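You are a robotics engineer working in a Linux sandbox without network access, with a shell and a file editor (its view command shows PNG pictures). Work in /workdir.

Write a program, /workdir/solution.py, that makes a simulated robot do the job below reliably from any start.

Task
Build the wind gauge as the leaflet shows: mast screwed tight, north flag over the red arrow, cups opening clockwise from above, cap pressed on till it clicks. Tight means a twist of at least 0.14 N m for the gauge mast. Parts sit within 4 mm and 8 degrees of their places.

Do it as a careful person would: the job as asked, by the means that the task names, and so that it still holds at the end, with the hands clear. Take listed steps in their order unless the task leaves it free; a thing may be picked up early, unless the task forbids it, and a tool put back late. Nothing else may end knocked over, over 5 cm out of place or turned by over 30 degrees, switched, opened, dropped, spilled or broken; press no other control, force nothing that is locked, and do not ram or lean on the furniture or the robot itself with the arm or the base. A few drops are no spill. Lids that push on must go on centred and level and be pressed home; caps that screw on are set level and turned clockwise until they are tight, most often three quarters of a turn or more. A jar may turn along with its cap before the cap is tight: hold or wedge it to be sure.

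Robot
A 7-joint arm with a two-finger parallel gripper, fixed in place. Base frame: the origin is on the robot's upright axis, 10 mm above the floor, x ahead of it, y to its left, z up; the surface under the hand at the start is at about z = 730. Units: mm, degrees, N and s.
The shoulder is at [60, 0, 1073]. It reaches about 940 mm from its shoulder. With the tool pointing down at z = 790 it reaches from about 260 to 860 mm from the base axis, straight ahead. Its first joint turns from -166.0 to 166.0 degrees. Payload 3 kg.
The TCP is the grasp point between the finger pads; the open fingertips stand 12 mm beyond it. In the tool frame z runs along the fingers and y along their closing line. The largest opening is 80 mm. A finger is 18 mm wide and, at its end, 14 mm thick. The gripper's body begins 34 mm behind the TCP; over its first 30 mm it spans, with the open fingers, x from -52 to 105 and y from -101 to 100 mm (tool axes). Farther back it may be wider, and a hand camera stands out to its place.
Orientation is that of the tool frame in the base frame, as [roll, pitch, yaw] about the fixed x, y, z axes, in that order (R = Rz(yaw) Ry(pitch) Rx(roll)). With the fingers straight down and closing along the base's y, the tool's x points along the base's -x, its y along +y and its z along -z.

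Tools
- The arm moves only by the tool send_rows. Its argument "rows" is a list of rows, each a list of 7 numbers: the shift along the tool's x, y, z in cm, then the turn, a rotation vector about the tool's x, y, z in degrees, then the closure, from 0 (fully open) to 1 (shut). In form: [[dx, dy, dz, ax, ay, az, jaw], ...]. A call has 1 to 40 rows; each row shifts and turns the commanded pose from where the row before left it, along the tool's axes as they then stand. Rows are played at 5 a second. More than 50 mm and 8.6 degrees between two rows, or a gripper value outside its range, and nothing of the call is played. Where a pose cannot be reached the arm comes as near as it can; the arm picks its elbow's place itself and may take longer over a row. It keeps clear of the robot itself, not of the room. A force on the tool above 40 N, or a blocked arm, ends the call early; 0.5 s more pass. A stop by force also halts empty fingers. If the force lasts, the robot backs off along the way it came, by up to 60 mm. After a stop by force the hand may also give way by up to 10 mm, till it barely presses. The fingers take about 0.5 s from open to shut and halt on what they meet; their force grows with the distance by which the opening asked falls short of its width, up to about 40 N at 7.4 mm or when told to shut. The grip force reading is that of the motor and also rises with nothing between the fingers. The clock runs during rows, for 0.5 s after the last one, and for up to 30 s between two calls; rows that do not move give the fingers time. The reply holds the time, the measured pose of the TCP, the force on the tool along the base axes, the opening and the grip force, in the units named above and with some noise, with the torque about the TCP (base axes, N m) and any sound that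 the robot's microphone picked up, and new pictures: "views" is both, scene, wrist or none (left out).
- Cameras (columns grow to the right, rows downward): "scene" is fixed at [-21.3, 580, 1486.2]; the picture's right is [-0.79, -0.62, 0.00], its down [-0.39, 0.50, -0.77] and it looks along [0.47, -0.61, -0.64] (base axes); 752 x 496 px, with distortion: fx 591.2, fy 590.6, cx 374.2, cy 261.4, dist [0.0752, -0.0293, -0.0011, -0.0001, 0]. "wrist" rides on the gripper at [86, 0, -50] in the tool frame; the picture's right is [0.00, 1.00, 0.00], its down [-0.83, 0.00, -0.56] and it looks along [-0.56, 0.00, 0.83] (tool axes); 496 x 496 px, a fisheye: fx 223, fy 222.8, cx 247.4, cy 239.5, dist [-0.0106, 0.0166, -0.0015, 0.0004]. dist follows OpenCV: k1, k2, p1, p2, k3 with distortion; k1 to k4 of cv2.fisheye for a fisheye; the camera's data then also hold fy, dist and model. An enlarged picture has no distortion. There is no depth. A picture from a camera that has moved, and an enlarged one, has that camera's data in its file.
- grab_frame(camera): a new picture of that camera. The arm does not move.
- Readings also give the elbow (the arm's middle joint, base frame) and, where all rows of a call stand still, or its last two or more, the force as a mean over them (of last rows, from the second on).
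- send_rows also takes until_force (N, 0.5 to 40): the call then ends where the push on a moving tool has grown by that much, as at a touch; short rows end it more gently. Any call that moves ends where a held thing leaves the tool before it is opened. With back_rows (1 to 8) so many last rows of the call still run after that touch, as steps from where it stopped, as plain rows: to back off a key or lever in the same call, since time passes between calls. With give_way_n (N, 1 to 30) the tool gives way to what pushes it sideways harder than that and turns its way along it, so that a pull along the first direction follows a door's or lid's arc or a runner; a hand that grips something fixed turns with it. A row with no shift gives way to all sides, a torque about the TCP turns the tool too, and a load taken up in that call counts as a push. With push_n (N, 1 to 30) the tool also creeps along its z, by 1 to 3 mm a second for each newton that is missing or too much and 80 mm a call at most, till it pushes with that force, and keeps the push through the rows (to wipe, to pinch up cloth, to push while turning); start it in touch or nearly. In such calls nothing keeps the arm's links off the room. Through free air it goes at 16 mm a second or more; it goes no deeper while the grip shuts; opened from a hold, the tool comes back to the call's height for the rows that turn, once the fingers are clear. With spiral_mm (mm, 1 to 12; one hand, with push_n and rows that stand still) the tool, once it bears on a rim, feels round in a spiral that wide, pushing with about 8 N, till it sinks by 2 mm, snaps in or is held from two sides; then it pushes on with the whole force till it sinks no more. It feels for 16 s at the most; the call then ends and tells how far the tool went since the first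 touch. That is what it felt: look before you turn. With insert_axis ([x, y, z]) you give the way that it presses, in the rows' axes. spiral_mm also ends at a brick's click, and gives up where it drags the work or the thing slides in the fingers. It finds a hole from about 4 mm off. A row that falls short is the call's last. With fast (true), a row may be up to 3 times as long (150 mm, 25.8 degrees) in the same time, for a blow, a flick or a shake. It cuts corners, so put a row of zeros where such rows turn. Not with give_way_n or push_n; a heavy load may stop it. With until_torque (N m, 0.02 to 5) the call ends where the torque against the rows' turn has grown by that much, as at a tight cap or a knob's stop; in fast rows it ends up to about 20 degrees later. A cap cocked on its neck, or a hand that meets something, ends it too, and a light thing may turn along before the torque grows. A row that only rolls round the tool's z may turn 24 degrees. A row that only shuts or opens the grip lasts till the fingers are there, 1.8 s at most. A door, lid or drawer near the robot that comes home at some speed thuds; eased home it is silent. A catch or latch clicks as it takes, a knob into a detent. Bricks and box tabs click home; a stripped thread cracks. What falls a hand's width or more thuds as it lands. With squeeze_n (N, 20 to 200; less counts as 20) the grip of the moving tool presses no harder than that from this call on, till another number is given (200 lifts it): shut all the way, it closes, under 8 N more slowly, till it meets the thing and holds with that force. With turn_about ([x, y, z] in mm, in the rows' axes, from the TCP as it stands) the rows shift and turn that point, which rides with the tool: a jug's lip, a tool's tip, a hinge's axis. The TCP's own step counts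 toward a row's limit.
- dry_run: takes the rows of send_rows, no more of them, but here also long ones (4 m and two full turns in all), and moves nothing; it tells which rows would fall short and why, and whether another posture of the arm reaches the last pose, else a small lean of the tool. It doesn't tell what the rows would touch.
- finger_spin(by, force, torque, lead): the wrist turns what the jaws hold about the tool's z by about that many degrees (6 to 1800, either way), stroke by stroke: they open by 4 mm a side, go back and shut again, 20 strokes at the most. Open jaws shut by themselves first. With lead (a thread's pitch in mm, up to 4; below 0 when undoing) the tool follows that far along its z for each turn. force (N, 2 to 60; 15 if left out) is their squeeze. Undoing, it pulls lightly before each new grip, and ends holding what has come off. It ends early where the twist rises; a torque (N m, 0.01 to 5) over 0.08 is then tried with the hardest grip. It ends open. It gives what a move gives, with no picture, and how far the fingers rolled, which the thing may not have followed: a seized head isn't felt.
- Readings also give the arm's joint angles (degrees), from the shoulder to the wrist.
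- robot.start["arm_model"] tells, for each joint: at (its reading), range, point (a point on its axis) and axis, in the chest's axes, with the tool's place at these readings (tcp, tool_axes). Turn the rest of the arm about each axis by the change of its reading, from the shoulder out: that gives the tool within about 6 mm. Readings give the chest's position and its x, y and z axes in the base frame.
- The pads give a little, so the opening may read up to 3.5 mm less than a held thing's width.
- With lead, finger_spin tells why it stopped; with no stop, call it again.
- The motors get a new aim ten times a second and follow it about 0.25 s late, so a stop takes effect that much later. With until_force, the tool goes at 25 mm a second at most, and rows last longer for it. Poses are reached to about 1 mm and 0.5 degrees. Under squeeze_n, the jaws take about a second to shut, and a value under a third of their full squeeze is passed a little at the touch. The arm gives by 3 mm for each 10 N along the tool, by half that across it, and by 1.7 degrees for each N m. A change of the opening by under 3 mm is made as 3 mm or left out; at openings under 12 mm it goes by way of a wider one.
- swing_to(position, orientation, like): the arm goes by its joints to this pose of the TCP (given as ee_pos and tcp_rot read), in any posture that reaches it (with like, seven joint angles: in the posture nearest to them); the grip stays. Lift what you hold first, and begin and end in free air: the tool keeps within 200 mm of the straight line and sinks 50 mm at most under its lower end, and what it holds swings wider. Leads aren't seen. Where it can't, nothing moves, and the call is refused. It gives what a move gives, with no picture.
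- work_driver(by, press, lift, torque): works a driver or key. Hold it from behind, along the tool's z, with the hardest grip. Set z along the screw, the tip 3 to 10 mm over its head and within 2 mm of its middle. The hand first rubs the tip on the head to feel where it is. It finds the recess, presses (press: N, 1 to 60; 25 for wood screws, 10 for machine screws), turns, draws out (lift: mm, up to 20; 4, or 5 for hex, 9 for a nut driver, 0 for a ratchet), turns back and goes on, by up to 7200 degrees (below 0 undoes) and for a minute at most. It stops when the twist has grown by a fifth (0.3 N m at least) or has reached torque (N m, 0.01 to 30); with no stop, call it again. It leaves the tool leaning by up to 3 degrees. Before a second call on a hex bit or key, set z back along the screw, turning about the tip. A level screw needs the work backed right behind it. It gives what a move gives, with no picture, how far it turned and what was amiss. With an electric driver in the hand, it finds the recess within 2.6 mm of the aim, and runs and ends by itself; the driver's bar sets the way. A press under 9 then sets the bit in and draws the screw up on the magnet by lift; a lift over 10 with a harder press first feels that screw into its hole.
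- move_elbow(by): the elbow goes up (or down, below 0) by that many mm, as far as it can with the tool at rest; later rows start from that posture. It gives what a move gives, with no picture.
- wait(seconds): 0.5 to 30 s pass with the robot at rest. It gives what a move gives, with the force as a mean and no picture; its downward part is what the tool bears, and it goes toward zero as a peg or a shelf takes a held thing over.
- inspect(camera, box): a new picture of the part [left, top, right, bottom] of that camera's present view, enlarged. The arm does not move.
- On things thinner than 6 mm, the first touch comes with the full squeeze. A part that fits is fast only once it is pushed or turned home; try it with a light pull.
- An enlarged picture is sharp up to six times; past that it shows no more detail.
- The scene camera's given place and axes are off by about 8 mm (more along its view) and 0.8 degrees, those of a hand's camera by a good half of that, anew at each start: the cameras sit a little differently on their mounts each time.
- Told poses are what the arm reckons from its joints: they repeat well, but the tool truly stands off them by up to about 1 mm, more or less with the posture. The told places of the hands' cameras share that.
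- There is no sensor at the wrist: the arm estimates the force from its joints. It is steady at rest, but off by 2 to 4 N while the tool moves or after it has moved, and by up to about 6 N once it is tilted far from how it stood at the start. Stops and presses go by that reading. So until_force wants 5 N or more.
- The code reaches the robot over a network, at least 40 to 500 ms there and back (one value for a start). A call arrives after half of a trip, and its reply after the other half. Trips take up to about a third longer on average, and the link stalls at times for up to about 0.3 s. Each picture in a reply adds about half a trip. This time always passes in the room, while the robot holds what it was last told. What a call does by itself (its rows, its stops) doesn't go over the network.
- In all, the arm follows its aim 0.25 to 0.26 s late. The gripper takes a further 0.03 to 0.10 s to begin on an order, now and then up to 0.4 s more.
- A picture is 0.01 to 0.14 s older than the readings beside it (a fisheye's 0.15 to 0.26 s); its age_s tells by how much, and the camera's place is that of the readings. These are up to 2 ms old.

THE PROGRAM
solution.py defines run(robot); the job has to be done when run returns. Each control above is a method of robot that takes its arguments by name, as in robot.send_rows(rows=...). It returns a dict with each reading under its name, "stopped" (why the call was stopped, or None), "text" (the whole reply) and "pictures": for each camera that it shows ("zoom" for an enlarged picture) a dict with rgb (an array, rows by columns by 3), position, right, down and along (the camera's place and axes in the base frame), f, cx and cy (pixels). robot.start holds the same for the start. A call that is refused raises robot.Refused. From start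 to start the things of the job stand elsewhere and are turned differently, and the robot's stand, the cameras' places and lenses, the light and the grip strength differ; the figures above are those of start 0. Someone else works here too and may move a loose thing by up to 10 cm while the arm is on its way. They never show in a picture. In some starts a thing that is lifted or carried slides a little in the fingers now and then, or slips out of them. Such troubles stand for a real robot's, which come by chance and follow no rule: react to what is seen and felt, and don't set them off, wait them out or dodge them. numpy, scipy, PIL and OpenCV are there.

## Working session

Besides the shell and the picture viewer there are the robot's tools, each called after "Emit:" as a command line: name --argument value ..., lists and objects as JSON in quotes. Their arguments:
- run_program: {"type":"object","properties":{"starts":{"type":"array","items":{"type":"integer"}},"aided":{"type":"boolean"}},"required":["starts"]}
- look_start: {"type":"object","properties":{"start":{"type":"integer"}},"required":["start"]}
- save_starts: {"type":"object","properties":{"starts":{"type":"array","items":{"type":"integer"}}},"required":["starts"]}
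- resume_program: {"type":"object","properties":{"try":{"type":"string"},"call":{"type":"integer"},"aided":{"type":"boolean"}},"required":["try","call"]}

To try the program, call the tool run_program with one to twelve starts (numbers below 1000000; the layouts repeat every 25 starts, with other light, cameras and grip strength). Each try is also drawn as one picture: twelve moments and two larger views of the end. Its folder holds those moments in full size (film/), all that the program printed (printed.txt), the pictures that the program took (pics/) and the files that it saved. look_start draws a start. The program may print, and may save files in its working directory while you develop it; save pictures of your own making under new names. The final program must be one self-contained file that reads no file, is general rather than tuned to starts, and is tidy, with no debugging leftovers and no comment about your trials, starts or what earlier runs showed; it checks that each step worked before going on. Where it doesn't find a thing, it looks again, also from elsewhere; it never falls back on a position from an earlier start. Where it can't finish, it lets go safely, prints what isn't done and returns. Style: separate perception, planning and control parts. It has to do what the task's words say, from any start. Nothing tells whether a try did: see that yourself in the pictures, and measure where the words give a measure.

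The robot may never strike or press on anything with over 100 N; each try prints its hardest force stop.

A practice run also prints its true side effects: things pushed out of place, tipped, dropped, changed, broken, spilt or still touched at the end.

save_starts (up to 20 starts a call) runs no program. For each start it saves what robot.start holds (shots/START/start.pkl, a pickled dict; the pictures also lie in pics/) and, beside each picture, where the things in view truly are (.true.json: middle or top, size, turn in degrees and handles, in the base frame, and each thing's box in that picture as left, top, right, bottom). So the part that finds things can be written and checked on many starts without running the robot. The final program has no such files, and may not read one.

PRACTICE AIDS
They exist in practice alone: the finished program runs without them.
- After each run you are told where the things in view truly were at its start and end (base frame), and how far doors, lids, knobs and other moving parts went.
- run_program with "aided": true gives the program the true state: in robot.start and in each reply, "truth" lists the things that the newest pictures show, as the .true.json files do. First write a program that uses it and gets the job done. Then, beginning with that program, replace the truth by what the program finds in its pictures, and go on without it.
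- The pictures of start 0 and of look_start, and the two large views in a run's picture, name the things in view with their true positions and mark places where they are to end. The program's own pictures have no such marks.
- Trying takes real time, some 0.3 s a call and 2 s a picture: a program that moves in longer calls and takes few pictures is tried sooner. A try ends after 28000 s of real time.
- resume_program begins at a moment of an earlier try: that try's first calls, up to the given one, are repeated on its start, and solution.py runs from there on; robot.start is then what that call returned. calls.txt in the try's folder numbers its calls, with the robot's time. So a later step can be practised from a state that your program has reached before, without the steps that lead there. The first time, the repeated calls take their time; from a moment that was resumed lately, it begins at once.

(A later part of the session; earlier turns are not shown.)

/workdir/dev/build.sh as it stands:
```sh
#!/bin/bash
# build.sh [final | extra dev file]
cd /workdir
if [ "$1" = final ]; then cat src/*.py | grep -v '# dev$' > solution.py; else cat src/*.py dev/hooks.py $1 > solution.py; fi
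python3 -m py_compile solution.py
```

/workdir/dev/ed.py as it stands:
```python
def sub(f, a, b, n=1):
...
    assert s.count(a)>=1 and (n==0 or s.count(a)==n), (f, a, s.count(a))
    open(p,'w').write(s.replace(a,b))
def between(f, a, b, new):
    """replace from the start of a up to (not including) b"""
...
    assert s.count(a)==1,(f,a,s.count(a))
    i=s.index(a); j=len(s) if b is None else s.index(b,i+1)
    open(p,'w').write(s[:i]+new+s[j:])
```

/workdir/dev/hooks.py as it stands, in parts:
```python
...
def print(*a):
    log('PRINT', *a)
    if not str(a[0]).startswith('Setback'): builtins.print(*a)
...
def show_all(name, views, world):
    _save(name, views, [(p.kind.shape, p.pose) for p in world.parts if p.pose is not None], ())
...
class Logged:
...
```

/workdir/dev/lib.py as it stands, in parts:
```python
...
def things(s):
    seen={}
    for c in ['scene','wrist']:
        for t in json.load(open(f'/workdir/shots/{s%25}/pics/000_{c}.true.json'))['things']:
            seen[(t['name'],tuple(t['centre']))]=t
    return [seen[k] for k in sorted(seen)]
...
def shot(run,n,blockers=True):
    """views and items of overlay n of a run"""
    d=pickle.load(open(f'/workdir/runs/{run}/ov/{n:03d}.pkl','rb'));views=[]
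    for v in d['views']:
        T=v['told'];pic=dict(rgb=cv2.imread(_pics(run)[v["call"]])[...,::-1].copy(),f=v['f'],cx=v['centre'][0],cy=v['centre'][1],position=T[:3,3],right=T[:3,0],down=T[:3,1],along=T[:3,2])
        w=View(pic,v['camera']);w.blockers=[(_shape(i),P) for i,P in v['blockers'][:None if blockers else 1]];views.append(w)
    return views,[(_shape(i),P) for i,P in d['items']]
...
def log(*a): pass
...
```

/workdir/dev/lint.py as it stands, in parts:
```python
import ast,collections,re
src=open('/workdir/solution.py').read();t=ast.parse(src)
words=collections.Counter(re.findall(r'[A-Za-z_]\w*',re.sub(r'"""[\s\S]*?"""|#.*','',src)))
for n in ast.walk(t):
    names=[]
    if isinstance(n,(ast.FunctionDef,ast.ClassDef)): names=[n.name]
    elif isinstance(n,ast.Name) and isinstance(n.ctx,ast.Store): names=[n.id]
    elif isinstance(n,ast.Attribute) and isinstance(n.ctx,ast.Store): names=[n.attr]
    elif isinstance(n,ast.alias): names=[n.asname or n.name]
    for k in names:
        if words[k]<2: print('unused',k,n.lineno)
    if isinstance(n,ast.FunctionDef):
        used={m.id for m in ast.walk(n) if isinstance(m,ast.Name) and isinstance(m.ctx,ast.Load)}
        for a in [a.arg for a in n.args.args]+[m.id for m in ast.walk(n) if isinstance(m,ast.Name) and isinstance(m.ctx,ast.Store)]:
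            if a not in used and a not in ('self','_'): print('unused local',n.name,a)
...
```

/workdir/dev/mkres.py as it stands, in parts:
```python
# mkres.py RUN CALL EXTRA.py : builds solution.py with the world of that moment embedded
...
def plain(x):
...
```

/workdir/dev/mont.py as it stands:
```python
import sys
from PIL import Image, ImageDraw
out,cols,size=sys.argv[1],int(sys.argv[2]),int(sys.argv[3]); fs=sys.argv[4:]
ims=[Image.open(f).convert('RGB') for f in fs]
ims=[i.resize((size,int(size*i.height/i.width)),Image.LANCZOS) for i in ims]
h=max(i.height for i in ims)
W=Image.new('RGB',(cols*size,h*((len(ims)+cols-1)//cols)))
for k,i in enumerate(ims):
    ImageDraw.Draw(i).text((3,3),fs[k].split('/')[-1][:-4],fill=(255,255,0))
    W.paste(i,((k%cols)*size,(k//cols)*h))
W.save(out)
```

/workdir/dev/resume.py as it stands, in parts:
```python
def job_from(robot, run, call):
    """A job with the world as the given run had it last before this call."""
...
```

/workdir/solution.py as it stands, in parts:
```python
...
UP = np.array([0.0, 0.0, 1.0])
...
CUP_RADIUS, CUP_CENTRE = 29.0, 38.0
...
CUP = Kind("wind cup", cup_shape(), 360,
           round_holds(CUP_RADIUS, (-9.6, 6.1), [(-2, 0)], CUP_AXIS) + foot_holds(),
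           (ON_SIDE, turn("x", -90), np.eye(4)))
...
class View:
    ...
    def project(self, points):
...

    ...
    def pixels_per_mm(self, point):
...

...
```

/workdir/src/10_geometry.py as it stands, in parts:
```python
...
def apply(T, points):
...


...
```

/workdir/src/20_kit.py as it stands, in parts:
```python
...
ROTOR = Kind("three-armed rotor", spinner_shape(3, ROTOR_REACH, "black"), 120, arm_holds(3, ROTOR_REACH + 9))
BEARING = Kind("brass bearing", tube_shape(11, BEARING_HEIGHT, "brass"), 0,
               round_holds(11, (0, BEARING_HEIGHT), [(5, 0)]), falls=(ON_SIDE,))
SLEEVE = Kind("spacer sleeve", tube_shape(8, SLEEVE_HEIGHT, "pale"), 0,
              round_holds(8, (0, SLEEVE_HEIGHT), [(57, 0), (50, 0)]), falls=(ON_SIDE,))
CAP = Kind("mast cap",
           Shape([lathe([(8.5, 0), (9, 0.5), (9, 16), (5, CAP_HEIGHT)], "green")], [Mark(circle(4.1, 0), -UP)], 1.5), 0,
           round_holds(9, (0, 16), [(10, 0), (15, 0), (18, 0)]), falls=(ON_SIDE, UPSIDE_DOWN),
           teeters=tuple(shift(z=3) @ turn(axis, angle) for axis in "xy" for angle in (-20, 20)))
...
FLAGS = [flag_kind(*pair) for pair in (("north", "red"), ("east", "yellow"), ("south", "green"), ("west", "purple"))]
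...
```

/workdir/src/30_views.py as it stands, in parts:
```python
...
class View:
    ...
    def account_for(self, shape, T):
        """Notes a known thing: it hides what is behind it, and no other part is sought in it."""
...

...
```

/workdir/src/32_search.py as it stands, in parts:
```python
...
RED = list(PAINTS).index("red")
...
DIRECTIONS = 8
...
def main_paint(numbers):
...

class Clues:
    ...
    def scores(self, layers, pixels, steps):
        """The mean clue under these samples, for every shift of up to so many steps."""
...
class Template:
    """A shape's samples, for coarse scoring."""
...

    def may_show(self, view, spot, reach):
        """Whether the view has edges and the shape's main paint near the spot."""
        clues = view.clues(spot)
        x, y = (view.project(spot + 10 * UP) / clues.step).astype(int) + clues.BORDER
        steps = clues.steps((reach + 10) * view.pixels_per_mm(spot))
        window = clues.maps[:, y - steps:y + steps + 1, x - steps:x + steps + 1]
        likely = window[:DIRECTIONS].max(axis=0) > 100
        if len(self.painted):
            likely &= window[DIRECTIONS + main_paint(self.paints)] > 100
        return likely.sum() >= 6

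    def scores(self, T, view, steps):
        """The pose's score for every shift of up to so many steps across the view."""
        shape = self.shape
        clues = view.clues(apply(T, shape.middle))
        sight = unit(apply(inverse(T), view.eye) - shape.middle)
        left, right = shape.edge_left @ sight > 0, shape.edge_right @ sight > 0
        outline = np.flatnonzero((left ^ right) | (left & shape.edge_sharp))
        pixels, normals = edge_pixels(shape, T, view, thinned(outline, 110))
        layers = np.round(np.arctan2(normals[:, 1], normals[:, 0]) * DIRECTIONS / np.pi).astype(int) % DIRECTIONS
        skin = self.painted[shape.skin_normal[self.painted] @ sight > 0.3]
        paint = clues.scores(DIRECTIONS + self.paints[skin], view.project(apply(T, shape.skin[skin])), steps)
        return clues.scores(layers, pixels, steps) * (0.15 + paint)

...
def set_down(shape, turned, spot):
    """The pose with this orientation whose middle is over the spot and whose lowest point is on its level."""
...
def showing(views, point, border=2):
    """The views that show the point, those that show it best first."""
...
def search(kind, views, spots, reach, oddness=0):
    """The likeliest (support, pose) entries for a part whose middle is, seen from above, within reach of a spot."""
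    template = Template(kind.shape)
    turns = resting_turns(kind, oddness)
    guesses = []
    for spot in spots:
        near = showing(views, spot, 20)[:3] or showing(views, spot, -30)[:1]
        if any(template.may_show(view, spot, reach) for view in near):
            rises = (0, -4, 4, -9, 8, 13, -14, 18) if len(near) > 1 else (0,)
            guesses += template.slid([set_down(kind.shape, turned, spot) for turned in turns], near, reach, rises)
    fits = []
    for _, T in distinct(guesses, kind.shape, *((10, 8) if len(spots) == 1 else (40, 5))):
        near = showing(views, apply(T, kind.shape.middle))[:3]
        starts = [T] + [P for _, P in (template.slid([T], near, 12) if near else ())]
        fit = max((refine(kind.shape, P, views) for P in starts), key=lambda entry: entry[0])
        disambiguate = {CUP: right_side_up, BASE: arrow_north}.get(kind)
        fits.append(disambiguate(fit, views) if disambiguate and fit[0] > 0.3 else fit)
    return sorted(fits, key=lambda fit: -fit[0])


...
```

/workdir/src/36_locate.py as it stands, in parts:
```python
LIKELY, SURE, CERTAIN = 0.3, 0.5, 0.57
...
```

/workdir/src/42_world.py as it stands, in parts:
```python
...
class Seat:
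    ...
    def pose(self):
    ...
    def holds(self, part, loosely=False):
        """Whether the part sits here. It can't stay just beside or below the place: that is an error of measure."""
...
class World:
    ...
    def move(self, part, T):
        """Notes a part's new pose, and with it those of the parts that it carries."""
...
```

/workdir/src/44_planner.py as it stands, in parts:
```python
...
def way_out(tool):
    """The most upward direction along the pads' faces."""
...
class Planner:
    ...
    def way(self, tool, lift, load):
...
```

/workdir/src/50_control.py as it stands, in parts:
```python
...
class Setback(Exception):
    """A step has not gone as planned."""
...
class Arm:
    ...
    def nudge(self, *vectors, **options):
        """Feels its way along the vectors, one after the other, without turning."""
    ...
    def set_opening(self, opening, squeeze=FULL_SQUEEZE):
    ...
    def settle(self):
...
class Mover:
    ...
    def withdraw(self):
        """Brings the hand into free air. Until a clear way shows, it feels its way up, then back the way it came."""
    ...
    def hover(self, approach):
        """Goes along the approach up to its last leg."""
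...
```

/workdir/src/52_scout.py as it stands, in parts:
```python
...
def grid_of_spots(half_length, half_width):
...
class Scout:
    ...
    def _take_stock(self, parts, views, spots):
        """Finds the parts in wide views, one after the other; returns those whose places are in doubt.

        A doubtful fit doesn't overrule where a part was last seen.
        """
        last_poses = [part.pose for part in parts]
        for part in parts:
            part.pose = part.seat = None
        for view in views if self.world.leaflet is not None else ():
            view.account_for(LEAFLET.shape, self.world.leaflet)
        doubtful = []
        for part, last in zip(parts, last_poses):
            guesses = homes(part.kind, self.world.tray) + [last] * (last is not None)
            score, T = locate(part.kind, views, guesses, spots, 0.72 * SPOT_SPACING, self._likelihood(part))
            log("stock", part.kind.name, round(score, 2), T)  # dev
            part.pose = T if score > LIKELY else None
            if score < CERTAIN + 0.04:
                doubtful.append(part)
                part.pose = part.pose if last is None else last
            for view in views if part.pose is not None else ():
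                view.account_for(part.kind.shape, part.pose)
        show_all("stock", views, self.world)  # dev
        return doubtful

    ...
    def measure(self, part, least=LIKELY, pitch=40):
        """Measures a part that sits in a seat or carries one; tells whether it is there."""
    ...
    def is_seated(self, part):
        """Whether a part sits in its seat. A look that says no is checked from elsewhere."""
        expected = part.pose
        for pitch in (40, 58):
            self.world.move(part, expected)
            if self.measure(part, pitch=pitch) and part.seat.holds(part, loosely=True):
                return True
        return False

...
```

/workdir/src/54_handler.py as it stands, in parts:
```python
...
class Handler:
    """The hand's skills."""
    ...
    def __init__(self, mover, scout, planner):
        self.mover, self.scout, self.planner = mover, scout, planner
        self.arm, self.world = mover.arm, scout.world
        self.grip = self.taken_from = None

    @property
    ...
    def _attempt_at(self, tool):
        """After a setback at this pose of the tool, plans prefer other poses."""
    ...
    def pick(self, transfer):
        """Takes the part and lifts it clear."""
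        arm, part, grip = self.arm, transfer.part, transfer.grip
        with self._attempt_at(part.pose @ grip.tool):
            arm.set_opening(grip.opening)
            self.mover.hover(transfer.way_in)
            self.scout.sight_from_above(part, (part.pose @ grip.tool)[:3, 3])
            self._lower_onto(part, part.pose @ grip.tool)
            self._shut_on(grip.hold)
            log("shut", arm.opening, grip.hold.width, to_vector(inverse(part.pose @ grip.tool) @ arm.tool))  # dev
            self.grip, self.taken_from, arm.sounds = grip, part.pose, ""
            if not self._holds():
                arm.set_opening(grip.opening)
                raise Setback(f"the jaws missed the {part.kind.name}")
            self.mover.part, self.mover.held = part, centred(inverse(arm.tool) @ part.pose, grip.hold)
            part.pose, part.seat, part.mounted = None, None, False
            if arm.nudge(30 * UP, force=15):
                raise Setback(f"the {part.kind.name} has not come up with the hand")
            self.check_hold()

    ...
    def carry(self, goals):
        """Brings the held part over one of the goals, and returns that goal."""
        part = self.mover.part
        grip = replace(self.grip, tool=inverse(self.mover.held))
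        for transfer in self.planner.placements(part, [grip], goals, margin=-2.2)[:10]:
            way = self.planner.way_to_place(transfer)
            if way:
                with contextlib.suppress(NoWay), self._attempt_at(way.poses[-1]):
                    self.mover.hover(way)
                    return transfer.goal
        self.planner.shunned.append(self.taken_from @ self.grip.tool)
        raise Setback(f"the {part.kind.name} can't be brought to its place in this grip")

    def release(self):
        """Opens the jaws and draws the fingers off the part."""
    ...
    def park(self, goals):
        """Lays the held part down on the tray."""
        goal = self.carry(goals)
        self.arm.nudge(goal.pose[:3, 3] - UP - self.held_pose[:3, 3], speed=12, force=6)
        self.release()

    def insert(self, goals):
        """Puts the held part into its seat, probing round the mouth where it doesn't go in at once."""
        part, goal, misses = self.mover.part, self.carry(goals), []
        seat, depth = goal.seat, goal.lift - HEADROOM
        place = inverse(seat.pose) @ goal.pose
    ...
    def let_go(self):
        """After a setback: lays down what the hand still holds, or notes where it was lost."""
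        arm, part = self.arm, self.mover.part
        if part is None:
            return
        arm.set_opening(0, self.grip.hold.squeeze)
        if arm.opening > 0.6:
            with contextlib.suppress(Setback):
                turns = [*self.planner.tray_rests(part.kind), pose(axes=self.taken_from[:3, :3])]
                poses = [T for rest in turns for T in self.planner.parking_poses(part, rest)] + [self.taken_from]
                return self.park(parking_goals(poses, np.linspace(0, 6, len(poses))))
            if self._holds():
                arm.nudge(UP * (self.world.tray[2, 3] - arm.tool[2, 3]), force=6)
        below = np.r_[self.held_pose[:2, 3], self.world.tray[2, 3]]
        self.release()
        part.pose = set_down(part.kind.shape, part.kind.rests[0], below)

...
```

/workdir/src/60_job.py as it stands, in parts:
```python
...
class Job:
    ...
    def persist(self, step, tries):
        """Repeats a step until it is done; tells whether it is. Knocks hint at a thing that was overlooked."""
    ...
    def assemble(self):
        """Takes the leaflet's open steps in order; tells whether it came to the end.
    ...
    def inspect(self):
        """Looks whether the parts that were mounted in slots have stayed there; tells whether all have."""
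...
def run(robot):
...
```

```bash
cd /workdir && cp -r src old/src_032 && cp solution.py old/solution_032.py && cat > /tmp/e.py <<'E'
exec(open('/workdir/dev/ed.py').read())
between('32_search','''    def may_show(self, view, spot, reach):''','''    def scores(self, T, view, steps):''','''    def may_show(self, views, spot, reach):
        """Whether the views have edges in the shape's main paint near the spot. Two views show a cup's red band."""
        def shows(view, paint, radius):
            clues = view.clues(spot)
            x, y = (view.project(spot + 10 * UP) / clues.step).astype(int) + clues.BORDER
            steps = clues.steps(radius * view.pixels_per_mm(spot))
            window = clues.maps[:, y - steps:y + steps + 1, x - steps:x + steps + 1] > 100
            return np.sum(window[:DIRECTIONS].any(axis=0) & (paint is None or window[DIRECTIONS + paint])) >= 6

        signs = [(main_paint(self.paints) if len(self.painted) else None, reach + 10)]
        if self.shape is CUP.shape and len(views) > 1:
            signs.append((RED, reach + CUP_RADIUS))
        return all(any(shows(view, *sign) for view in views) for sign in signs)

''')
sub('32_search','if any(template.may_show(view, spot, reach) for view in near):','if template.may_show(near, spot, reach):')
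E
cat dev/ed.py; python3 /tmp/e.py; sed -n 92,122p src/32_search.py; cat dev/surveytest.py
```

```text
def sub(f, a, b, n=1):
    p='/workdir/'+(f if '/' in f else 'src/'+f+('' if f.endswith('.py') else '.py')); s=open(p).read()
    assert s.count(a)>=1 and (n==0 or s.count(a)==n), (f, a, s.count(a))
    open(p,'w').write(s.replace(a,b))
def between(f, a, b, new):
    """replace from the start of a up to (not including) b"""
    p='/workdir/'+(f if '/' in f else 'src/'+f+('' if f.endswith('.py') else '.py')); s=open(p).read()
    assert s.count(a)==1,(f,a,s.count(a))
    i=s.index(a); j=len(s) if b is None else s.index(b,i+1)
    open(p,'w').write(s[:i]+new+s[j:])
class Template:
    """A shape's samples, for coarse scoring."""

    def __init__(self, shape):
        self.shape = shape
        paints = paint_numbers(shape)
        self.painted = thinned(np.flatnonzero(paints >= 0), 200)
        self.paints = paints

    def may_show(self, views, spot, reach):
        """Whether the views have edges in the shape's main paint near the spot. Two views show a cup's red band."""
        def shows(view, paint, radius):
            clues = view.clues(spot)
            x, y = (view.project(spot + 10 * UP) / clues.step).astype(int) + clues.BORDER
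            steps = clues.steps(radius * view.pixels_per_mm(spot))
            window = clues.maps[:, y - steps:y + steps + 1, x - steps:x + steps + 1] > 100
            return np.sum(window[:DIRECTIONS].any(axis=0) & (paint is None or window[DIRECTIONS + paint])) >= 6

        signs = [(main_paint(self.paints) if len(self.painted) else None, reach + 10)]
        if self.shape is CUP.shape and len(views) > 1:
            signs.append((RED, reach + CUP_RADIUS))
        return all(any(shows(view, *sign) for view in views) for sign in signs)

    def scores(self, T, view, steps):
        """The pose's score for every shift of up to so many steps across the view."""
        shape = self.shape
        clues = view.clues(apply(T, shape.middle))
        sight = unit(apply(inverse(T), view.eye) - shape.middle)
        left, right = shape.edge_left @ sight > 0, shape.edge_right @ sight > 0
        outline = np.flatnonzero((left ^ right) | (left & shape.edge_sharp))
        pixels, normals = edge_pixels(shape, T, view, thinned(outline, 110))
exec(open('/workdir/dev/lib.py').read())
from multiprocessing import Pool
def log(*a):
    if os.environ.get("V") and a[0]=="stock" and len(a)==4 and os.environ["V"] in a[1]: print(a[1],a[2],None if a[3] is None else to_vector(a[3]).round())
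show_all=log
def f(run):
    s=int(run.split('start')[1])
    n=[int(l.split('#')[1].split()[0]) for l in open(f'runs/{run}/log.txt') if '#' in l and 'stock' in l][0]
    V,_=shot(run,n);S=Scout.__new__(Scout);B=shot(run,1)[1][0][1];W=World(B);S.world=W;S.mistaken=[]
    it=shot(run,2)[1];W.leaflet=it[0][1] if it else None
    for v in V:
        v.blockers=[b for b in v.blockers if not any(b[0] is k.shape for k in KINDS+[LEAFLET])]
    t=time.time();dub=S._take_stock(W.parts,V,apply(W.tray, grid_of_spots(580,225)))
    bad=[];M=true_base(s)@inverse(B)
    for p in W.parts:
        d=min(np.linalg.norm(apply(M,p.middle)-t_['centre']) for t_ in things(s)+[dict(name=p.kind.name,centre=(0,0,0))] if t_['name']==p.kind.name) if p.pose is not None else -1
        if not 0<=d<8 and not (p.kind is ROTOR and 0<d<35): bad.append((p.kind.name,round(d)))
    print(run,bad,'doubt',[p.kind.name for p in dub],'%.0fs'%(time.time()-t),flush=True)
Pool(2).map(f,sys.argv[1:],1)
```

```bash
cd /workdir && cat > /tmp/gate.py <<'E'
exec(open('/workdir/dev/lib.py').read())
from multiprocessing import Pool
def f(run):
    s=int(run.split('start')[1])
    n=[int(l.split('#')[1].split()[0]) for l in open(f'runs/{run}/log.txt') if '#' in l and 'stock' in l][0]
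    V,_=shot(run,n);B=shot(run,1)[1][0][1]
    for v in V:
        v.blockers=[(h,T) for h,T in v.blockers if h is not CUP.shape and not any(h is k.shape for k in FLAGS+[SLEEVE,CAP,BEARING])]
    spots=apply(B,grid_of_spots(580,225));t=Template(CUP.shape)
    nears=[showing(V,p,20)[:3] or showing(V,p,-30)[:1] for p in spots]
    ok=np.array([t.may_show(n,p,36) for n,p in zip(nears,spots)])
    out=[]
    for c in things(s):
        if c['name']=='wind cup':
            k=np.abs(spots[:,:2]-c['centre'][:2]).max(1).argmin()
            cnt=[]
            for view in nears[k]:
                clues=view.clues(spots[k]);x,y=(view.project(spots[k]+10*UP)/clues.step).astype(int)+clues.BORDER;st=clues.steps(65*view.pixels_per_mm(spots[k]))
                w=clues.maps[:,y-st:y+st+1,x-st:x+st+1]>100;cnt.append(int(np.sum(w[:8].any(0)&w[8+RED])))
            out.append(max(cnt) if ok[k] else -1-max(cnt))
    return '%s:%d%s'%(run[9:],ok.sum(),out)
print(*Pool(2).map(f,[run for r in ('026','027','028','030','031') for run in sorted(os.listdir('runs')) if run.startswith(r)],1))
E
python3 /tmp/gate.py | tr -d ','
```

```text
25:101[105 150 261] 29:64[192 283 56] 30:72[43 155 124] 31:58[128 141 84] 33:61[175 5 161] 34:57[118 116 116] 35:81[149 146 102] 38:69[177 99 215] 39:45[134 66 240] 42:61[108 96 100] 46:80[113 148 0] 49:70[80 31 30] 51:60[62 120 122] 52:72[106 207 3] 53:83[120 85 164] 57:57[97 114 190] 61:58[67 296 139] 62:53[92 145 311] 65:69[57 112 233] 66:89[149 168 221] 68:65[57 98 151] 69:60[157 89 220] 70:58[131 198 125] 73:60[89 150 103] 72:53[103 70 171] 75:56[-1 -1 -1] 77:81[101 190 9] 81:58[129 172 103] 82:60[88 104 188] 85:64[133 139 100] 87:59[110 175 346] 89:58[155 64 187] 92:64[93 75 78] 94:80[40 41 -48] 96:81[109 138 2] 99:63[88 53 23] 100:54[-1 -1 -1] 102:65[91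 176 0] 103:57[118 75 145] 107:60[101 108 212] 113:59[175 116 247] 114:60[129 50 208] 117:61[101 83 84] 119:74[-44 44 -49] 120:58[154 216 133] 122:51[84 65 179] 123:67[80 160 111] 124:70[75 39 23] 101:74[99 157 169] 104:82[200 325 63] 105:54[-1 -1 -1] 106:86[127 166 82] 108:63[165 0 148] 109:65[116 114 134] 110:73[142 118 106] 111:84[63 244 128] 112:67[97 169 342] 121:72[112 142 0] 148:94[90 193 118] 149:76[90 40 49]
```

```bash
cd /workdir && grep -E "stock wind cup" runs/031_start105/log.txt runs/030_start100/log.txt | head -6; python3 - <<'E'
exec(open('/workdir/dev/lib.py').read())
for s in (105,100): print([c['centre'] for c in things(s) if c['name']=='wind cup'])
E
python3 dev/mont.py /tmp/m.jpg 3 500 runs/031_start105/ov/003_1.jpg runs/030_start100/ov/003_1.jpg runs/030_start119/ov/003_1.jpg
```

```text
runs/031_start105/log.txt:43 434 stock wind cup 0.77 [738 -240 775 -89 -27 -7]
runs/031_start105/log.txt:43 618 stock wind cup 0.71 [464 -521 763 56 87 87]
runs/031_start105/log.txt:43 787 stock wind cup 0.66 [748 -434 764 87 -26 -26]
runs/030_start100/log.txt:43 407 stock wind cup 0.71 [682 295 762 45 -98 -98]
runs/030_start100/log.txt:43 578 stock wind cup 0.71 [721 49 762 88 -22 -22]
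runs/030_start100/log.txt:43 1415 stock wind cup 0.78 [856 185 777 -96 48 -2]
[[671.0, 366.0, 762.0], [707.0, -16.0, 753.0], [842.0, 195.0, 756.0]]
[[520.0, -483.0, 750.0], [689.0, -247.0, 750.0], [761.0, -466.0, 755.0]]
```

View /tmp/m.jpg

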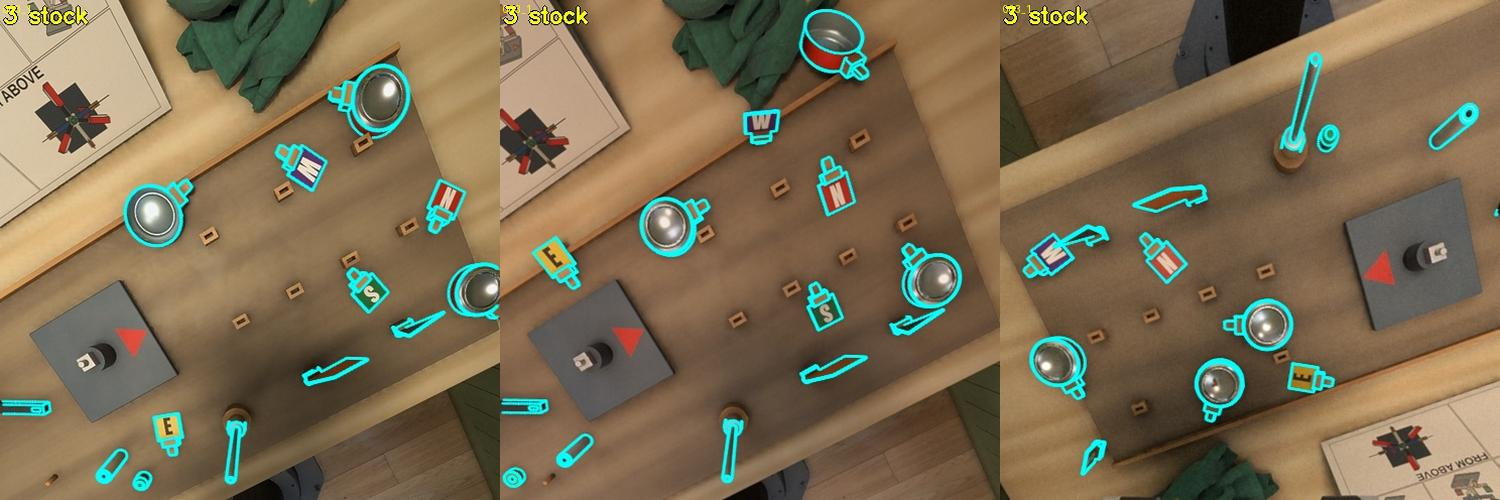

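```bash
cd /workdir && cp old/src_032/32_search.py src/ && cat > /tmp/e.py <<'E'
exec(open('/workdir/dev/ed.py').read())
sub('52_scout','''        A doubtful fit doesn't overrule where a part was last seen.
        """''','''        A doubtful fit doesn't overrule where a part was last seen. The searches
        are long, so a call after each keeps the link to the robot from falling silent.
        """''')
sub('52_scout','''                view.account_for(part.kind.shape, part.pose)
        show_all(''','''                view.account_for(part.kind.shape, part.pose)
            self.arm.settle()
        show_all(''')
sub('52_scout','''        expected = part.pose
        for pitch in (40, 58):
            self.world.move(part, expected)
            if self.measure(part, pitch=pitch) and part.seat.holds(part, loosely=True):''','''        expected, least = part.pose, LIKELY if part.kind.has_tenon else LIKELY + 0.1
        for pitch in (40, 58):
            self.world.move(part, expected)
            if self.measure(part, least, pitch) and part.seat.holds(part, loosely=True):''')
sub('54_handler','''        self.grip = self.taken_from = None
''','''        self.grip = self.taken_from = self.bound_for = None
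''')
sub('54_handler','''            self.grip, self.taken_from, arm.sounds = grip, part.pose, ""
''','''            self.grip, self.taken_from, self.bound_for, arm.sounds = grip, part.pose, None, ""
''')
sub('54_handler','''                with contextlib.suppress(NoWay), self._attempt_at(way.poses[-1]):
                    self.mover.hover(way)
''','''                self.bound_for = transfer.goal.seat
                with contextlib.suppress(NoWay), self._attempt_at(way.poses[-1]):
                    self.mover.hover(way)
''')
sub('54_handler','''        """After a setback: lays down what the hand still holds, or notes where it was lost."""
        arm, part = self.arm, self.mover.part
''','''        """After a setback: lays down what the hand still holds, or notes where to look for it first.

        A part that was lost over its seat may have dropped into it.
        """
        arm, part, seat = self.arm, self.mover.part, self.bound_for
''')
sub('54_handler','''        self.release()
        part.pose = set_down(part.kind.shape, part.kind.rests[0], below)
''','''        self.release()
        if seat and np.linalg.norm((seat.pose[:3, 3] - below)[:2]) < 60:
            part.pose, part.seat = seat.pose, seat
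        else:
            part.pose = set_down(part.kind.shape, part.kind.rests[0], below)
''')
E
python3 /tmp/e.py; diff -r old/src_032 src; grep -n "\.seat\b" src/44_planner.py src/40_arm.py | cut -c1-170
```

```text
diff -r old/src_032/52_scout.py src/52_scout.py
159c159,160
<         A doubtful fit doesn't overrule where a part was last seen.
---
>         A doubtful fit doesn't overrule where a part was last seen. The searches
>         are long, so a call after each keeps the link to the robot from falling silent.
176a178
>             self.arm.settle()
242c244
<         expected = part.pose
---
>         expected, least = part.pose, LIKELY if part.kind.has_tenon else LIKELY + 0.1
245c247
<             if self.measure(part, pitch=pitch) and part.seat.holds(part, loosely=True):
---
>             if self.measure(part, least, pitch) and part.seat.holds(part, loosely=True):
diff -r old/src_032/54_handler.py src/54_handler.py
43c43
<         self.grip = self.taken_from = None
---
>         self.grip = self.taken_from = self.bound_for = None
80c80
<             self.grip, self.taken_from, arm.sounds = grip, part.pose, ""
---
>             self.grip, self.taken_from, self.bound_for, arm.sounds = grip, part.pose, None, ""
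138a139
>                 self.bound_for = transfer.goal.seat
234,235c235,239
<         """After a setback: lays down what the hand still holds, or notes where it was lost."""
<         arm, part = self.arm, self.mover.part
---
>         """After a setback: lays down what the hand still holds, or notes where to look for it first.
> 
>         A part that was lost over its seat may have dropped into it.
>         """
>         arm, part, seat = self.arm, self.mover.part, self.bound_for
248c252,255
<         part.pose = set_down(part.kind.shape, part.kind.rests[0], below)
---
>         if seat and np.linalg.norm((seat.pose[:3, 3] - below)[:2]) < 60:
>             part.pose, part.seat = seat.pose, seat
>         else:
>             part.pose = set_down(part.kind.shape, part.kind.rests[0], below)
src/44_planner.py:457:        if transfer or part.seat:
```

```bash
cd /workdir && grep -E "PLAN" runs/031_start101/log.txt | cut -c1-70 | tail -14; cat dev/x_cross.py
```

```text
523 2764 PLAN west flag -> compass cross h0 c2.5 -20>+80 tcp[0 10 17.3
571 2841 PLAN east flag -> compass cross h0 c2.8 -19>+80 tcp[0 10.8 17
625 2922 PLAN south flag -> compass cross h1 c1.0 -5>-5 tcp[0.3 0 33]
675 3015 PLAN brass bearing -> gauge mast h9 c3.7 +40>+40 tcp[1.4 -1.4
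727 3116 PLAN vane boom -> gauge mast h1 c2.7 -15>-15 tcp[-53.4 0 14.7
781 3214 PLAN vane pointer -> vane boom h0 c0.9 +0>+0 tcp[1 0 27]
834 3336 PLAN vane tail -> vane boom h0 c0.7 +0>+3 tcp[10.8 -0 26]
888 3454 PLAN spacer sleeve -> gauge mast h5 c1.2 +0>+0 tcp[0 0 53]
940 3571 PLAN three-armed rotor -> gauge mast h1 c1.3 +0>+0 tcp[-14 24
990 3700 PLAN wind cup -> three-armed rotor h8 c1.6 -10>+82 tcp[0.2 5.
1045 3874 PLAN wind cup -> park h5 c4.3 +20>+19 tcp[0.3 -13.8 37]
1071 3980 PLAN wind cup -> three-armed rotor h9 c1.8 +35>-67 tcp[1.2 -
1125 4181 PLAN wind cup -> three-armed rotor h7 c5.2 +35>-56 tcp[0.4 1
1178 4363 PLAN mast cap -> gauge mast h4 c1.3 +5>+5 tcp[0.1 0.2 13.9]

def run(robot):
    robot = Logged(robot)
    job = job_from(robot, *_RUN)
    cross = job.world.part(CROSS)
    cross.seat = job.assembly.steps[cross][0]
    cross.pose = cross.seat.pose
    print(job.persist(functools.partial(job.mount, cross), 6))
    job.mover.withdraw()
```

```bash
cd /workdir && cat > dev/x_drop.py <<'E'

def run(robot):
    robot = Logged(robot)
    job = job_from(robot, *_RUN)
    enter, todo = Handler._enter, {SLEEVE: 0, ROTOR: 0, CUP: 14, CAP: 0}
    def dropping(self, mouth, depth):
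        kind = self.mover.part.kind
        if kind not in todo: return enter(self, mouth, depth)
        off = todo.pop(kind)
        if off: self.arm.nudge(mouth[:3, 0] * off)
        else: enter(self, mouth, 3)
        self.arm.set_opening(self.arm.opening + 12)
        self.arm.nudge(25 * way_out(self.arm.tool))
        raise Setback("test drop of " + kind.name)
    Handler._enter = dropping
    print(job.persist(lambda: not job.assemble() or job.inspect(), 3))
    job.mover.withdraw()
    print([part.kind.name for part in job.assembly.steps if not part.mounted])
E
python3 dev/mkres.py 031_start101 888 dev/x_drop.py; sed -n '885,892p' runs/031_start101/calls.txt | cut -c1-100; sed -n '886,889p' runs/031_start101/io.txt | cut -c1-60; grep -c REFUSED runs/031_start101/log.txt
```

```text
885 1586.1 s inspect
886 1589.5 s swing_to
887 1590.8 s wait
888 1591.0 s inspect
889 1595.7 s swing_to
890 1596.9 s wait
891 1597.1 s inspect
892 1601.7 s swing_to
886 swing_to {'position': '[299.7 400.8 990.7]', 'orientatio
887 wait {'seconds': 0.5} -> t: 1590.8 / ee_pos: [299.9, 401
888 inspect {'camera': 'wrist', 'box': '[195 131 302 236]'} 
889 swing_to {'position': '[426.8 385.8 1093]', 'orientation
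0
```

Emit:
resume_program --try "031_start101" --call 888

```text
start 101: the program ran to its end; ended at 3010 s after 845 calls; force stops 0; side effects: none; picture: runs/033_start101/film.png
truly, at the start (base frame, mm): compass cross middle [212.0, 746.0, 756.0], turned -106.0 degrees; north flag middle [677.0, 130.0, 754.0], turned 19.0 degrees; east flag middle [418.0, 373.0, 754.0], turned -155.0 degrees; south flag middle [584.0, 35.0, 754.0], turned -127.0 degrees; west flag middle [625.0, 170.0, 754.0], turned -71.0 degrees; brass bearing middle [339.0, 375.0, 754.0], turned -106.0 degrees; vane boom middle [167.0, 580.0, 758.0], turned -48.0 degrees; spacer sleeve middle [313.0, 425.0, 778.0], turned 19.0 degrees; three-armed rotor middle [393.0, 602.0, 758.0], turned -48.0 degrees; vane tail middle [530.0, 177.0, 781.0], turned -48.0 degrees; vane pointer middle [605.0, 93.0, 777.0], turned -48.0 degrees; wind cup middle [652.0, 382.0, 760.0], turned 48.0 degrees; wind cup middle [702.0, 208.0, 760.0], turned -67.0 degrees; wind cup middle [808.0, 205.0, 760.0], turned -4.0 degrees; gauge mast middle [437.0, 272.0, 831.0], turned -48.0 degrees; mast cap middle [399.0, 259.0, 759.0], turned -119.0 degrees
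truly, at the end (base frame, mm): compass cross middle [482.0, 447.0, 806.0], turned -139.0 degrees; north flag middle [532.0, 391.0, 826.0], turned 131.0 degrees; east flag middle [426.0, 398.0, 826.0], turned 41.0 degrees; south flag middle [433.0, 504.0, 826.0], turned -49.0 degrees; west flag middle [540.0, 496.0, 826.0], turned 40.0 degrees; brass bearing middle [482.0, 447.0, 866.0], turned 97.0 degrees; vane boom middle [482.0, 447.0, 880.0], turned -48.0 degrees; spacer sleeve middle [482.0, 447.0, 918.0], turned -179.0 degrees; three-armed rotor middle [485.0, 430.0, 956.0], turned -170.0 degrees; vane tail middle [541.0, 382.0, 902.0], turned -48.0 degrees; vane pointer middle [429.0, 506.0, 899.0], turned 133.0 degrees; wind cup middle [495.0, 378.0, 988.0], turned -80.0 degrees; wind cup middle [535.0, 492.0, 988.0], turned 39.0 degrees; wind cup middle [416.0, 470.0, 988.0], turned 160.0 degrees; gauge mast middle [482.0, 447.0, 895.0], turned -158.0 degrees; mast cap middle [482.0, 447.0, 977.0], turned -109.0 degrees
True
[]
```

```bash
cd /workdir && grep -E "PRINT|SOUND|PLAN|MOUNTED|examine|measure (spacer|wind|mast cap)" runs/033_start101/log.txt | cut -d' ' -f1,3- | cut -c1-80
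```

```text
8 #1 examine spacer sleeve 0.80
8 PLAN spacer sleeve -> gauge mast h1 c1.2 +0>+0 tcp[-0 -0 53]
36 PRINT Setback: test drop of spacer sleeve.
51 #8 measure spacer sleeve 0.85 [-0.2 0.1 0.9 0.1 0.1 0]
51 MOUNTED spacer sleeve True [0.2 0.9 0.2]
111 #18 examine three-armed rotor 0.92
111 PLAN three-armed rotor -> gauge mast h1 c1.3 +0>+0 tcp[-14 24.2 13.2]
140 PRINT Setback: test drop of three-armed rotor.
155 MOUNTED three-armed rotor True [0.2 0.7 0.1]
217 #35 examine wind cup 0.73
217 PLAN wind cup -> three-armed rotor h8 c1.5 -10>+82 tcp[0.2 4.5 38.3]
244 SOUND ['heard: thud']
244 PRINT Setback: test drop of wind cup.
259 #42 measure wind cup 0.03 [0.1 -0.9 1.1 0.9 1.5 -178.6]
266 #43 measure wind cup 0.03 [-0.1 0.1 -0 -0 -0.1 -0]
272 #44 examine wind cup 0.04
282 #46 examine wind cup 0.70
282 PLAN wind cup -> park h5 c3.7 -13>-25 tcp[0.6 4.5 35.7]
308 #49 examine wind cup 0.66
308 PLAN wind cup -> three-armed rotor h6 c1.5 -10>+80 tcp[0 4.7 38.5]
355 #58 measure wind cup 0.66 [0.1 -0.3 -0.1 0.2 0.1 0.3]
355 MOUNTED wind cup True [0.3 -0.1 0.4]
425 #69 measure wind cup 0.65 [0.2 0.1 -0.4 -0 0.1 0.1]
433 #70 examine wind cup 0.72
433 PLAN wind cup -> park h5 c4.2 +20>+20 tcp[0.3 -13.5 37]
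459 #73 examine wind cup 0.74
459 PLAN wind cup -> three-armed rotor h6 c1.8 -5>+82 tcp[0 -5 38.3]
507 #82 measure wind cup 0.60 [-0.1 1.5 0.1 -1.2 0 -0.5]
507 MOUNTED wind cup True [1.5 0.1 1.3]
513 #83 examine wind cup 0.66
513 PLAN wind cup -> holder h7 c7.6 -30>+61 tcp[0.4 14.2 39.4]
555 #90 measure wind cup 0.65 [0.1 -0.8 -0.1 0.5 0 -0.6]
555 PLAN wind cup -> three-armed rotor h7 c1.0 +15>+12 tcp[0.8 -2 40.9]
602 #99 measure wind cup 0.70 [0.2 0.2 -0.6 0 0.1 0]
602 MOUNTED wind cup True [0.3 -0.6 0.1]
610 #100 examine mast cap 0.94
610 PLAN mast cap -> gauge mast h4 c1.4 +5>+5 tcp[0.1 0.2 14.4]
639 PRINT Setback: test drop of mast cap.
655 #107 measure mast cap 0.87 [-0.2 -0.4 0.5 0 -0.1 -0]
659 SOUND ['heard: snap']
674 #109 measure mast cap 0.89 [0.3 0.2 -0.5 -0.1 0.1 -0]
674 MOUNTED mast cap True [0.4 -0.5 0.1]
750 #120 measure wind cup 0.66 [-0.6 0.2 0.7 0.1 -0.2 -0.2]
756 #121 measure wind cup 0.66 [0 -0.7 0.4 1 0 0.3]
762 #122 measure wind cup 0.65 [-0.2 0.1 0.6 0.1 -0.1 0.2]
833 #133 measure wind cup 0.68 [-0.2 -0.1 0.2 0.4 0 -0.3]
839 #134 measure wind cup 0.69 [0.2 -0.3 -0.2 0.5 0.1 -0]
845 #135 measure wind cup 0.69 [0 0 0 0 0 -0.1]
845 PRINT True
845 PRINT []
```

```bash
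cd /workdir && dev/build.sh final && python3 dev/lint.py; grep -n -E "# dev|pickle|truth|Logged|test drop|_RUN" solution.py | head -3; cp -r src old/src_034; cp solution.py old/solution_034.py
```

```text
unused run 2989
2996 lines; >120: 0 >130: 0 max 120
```

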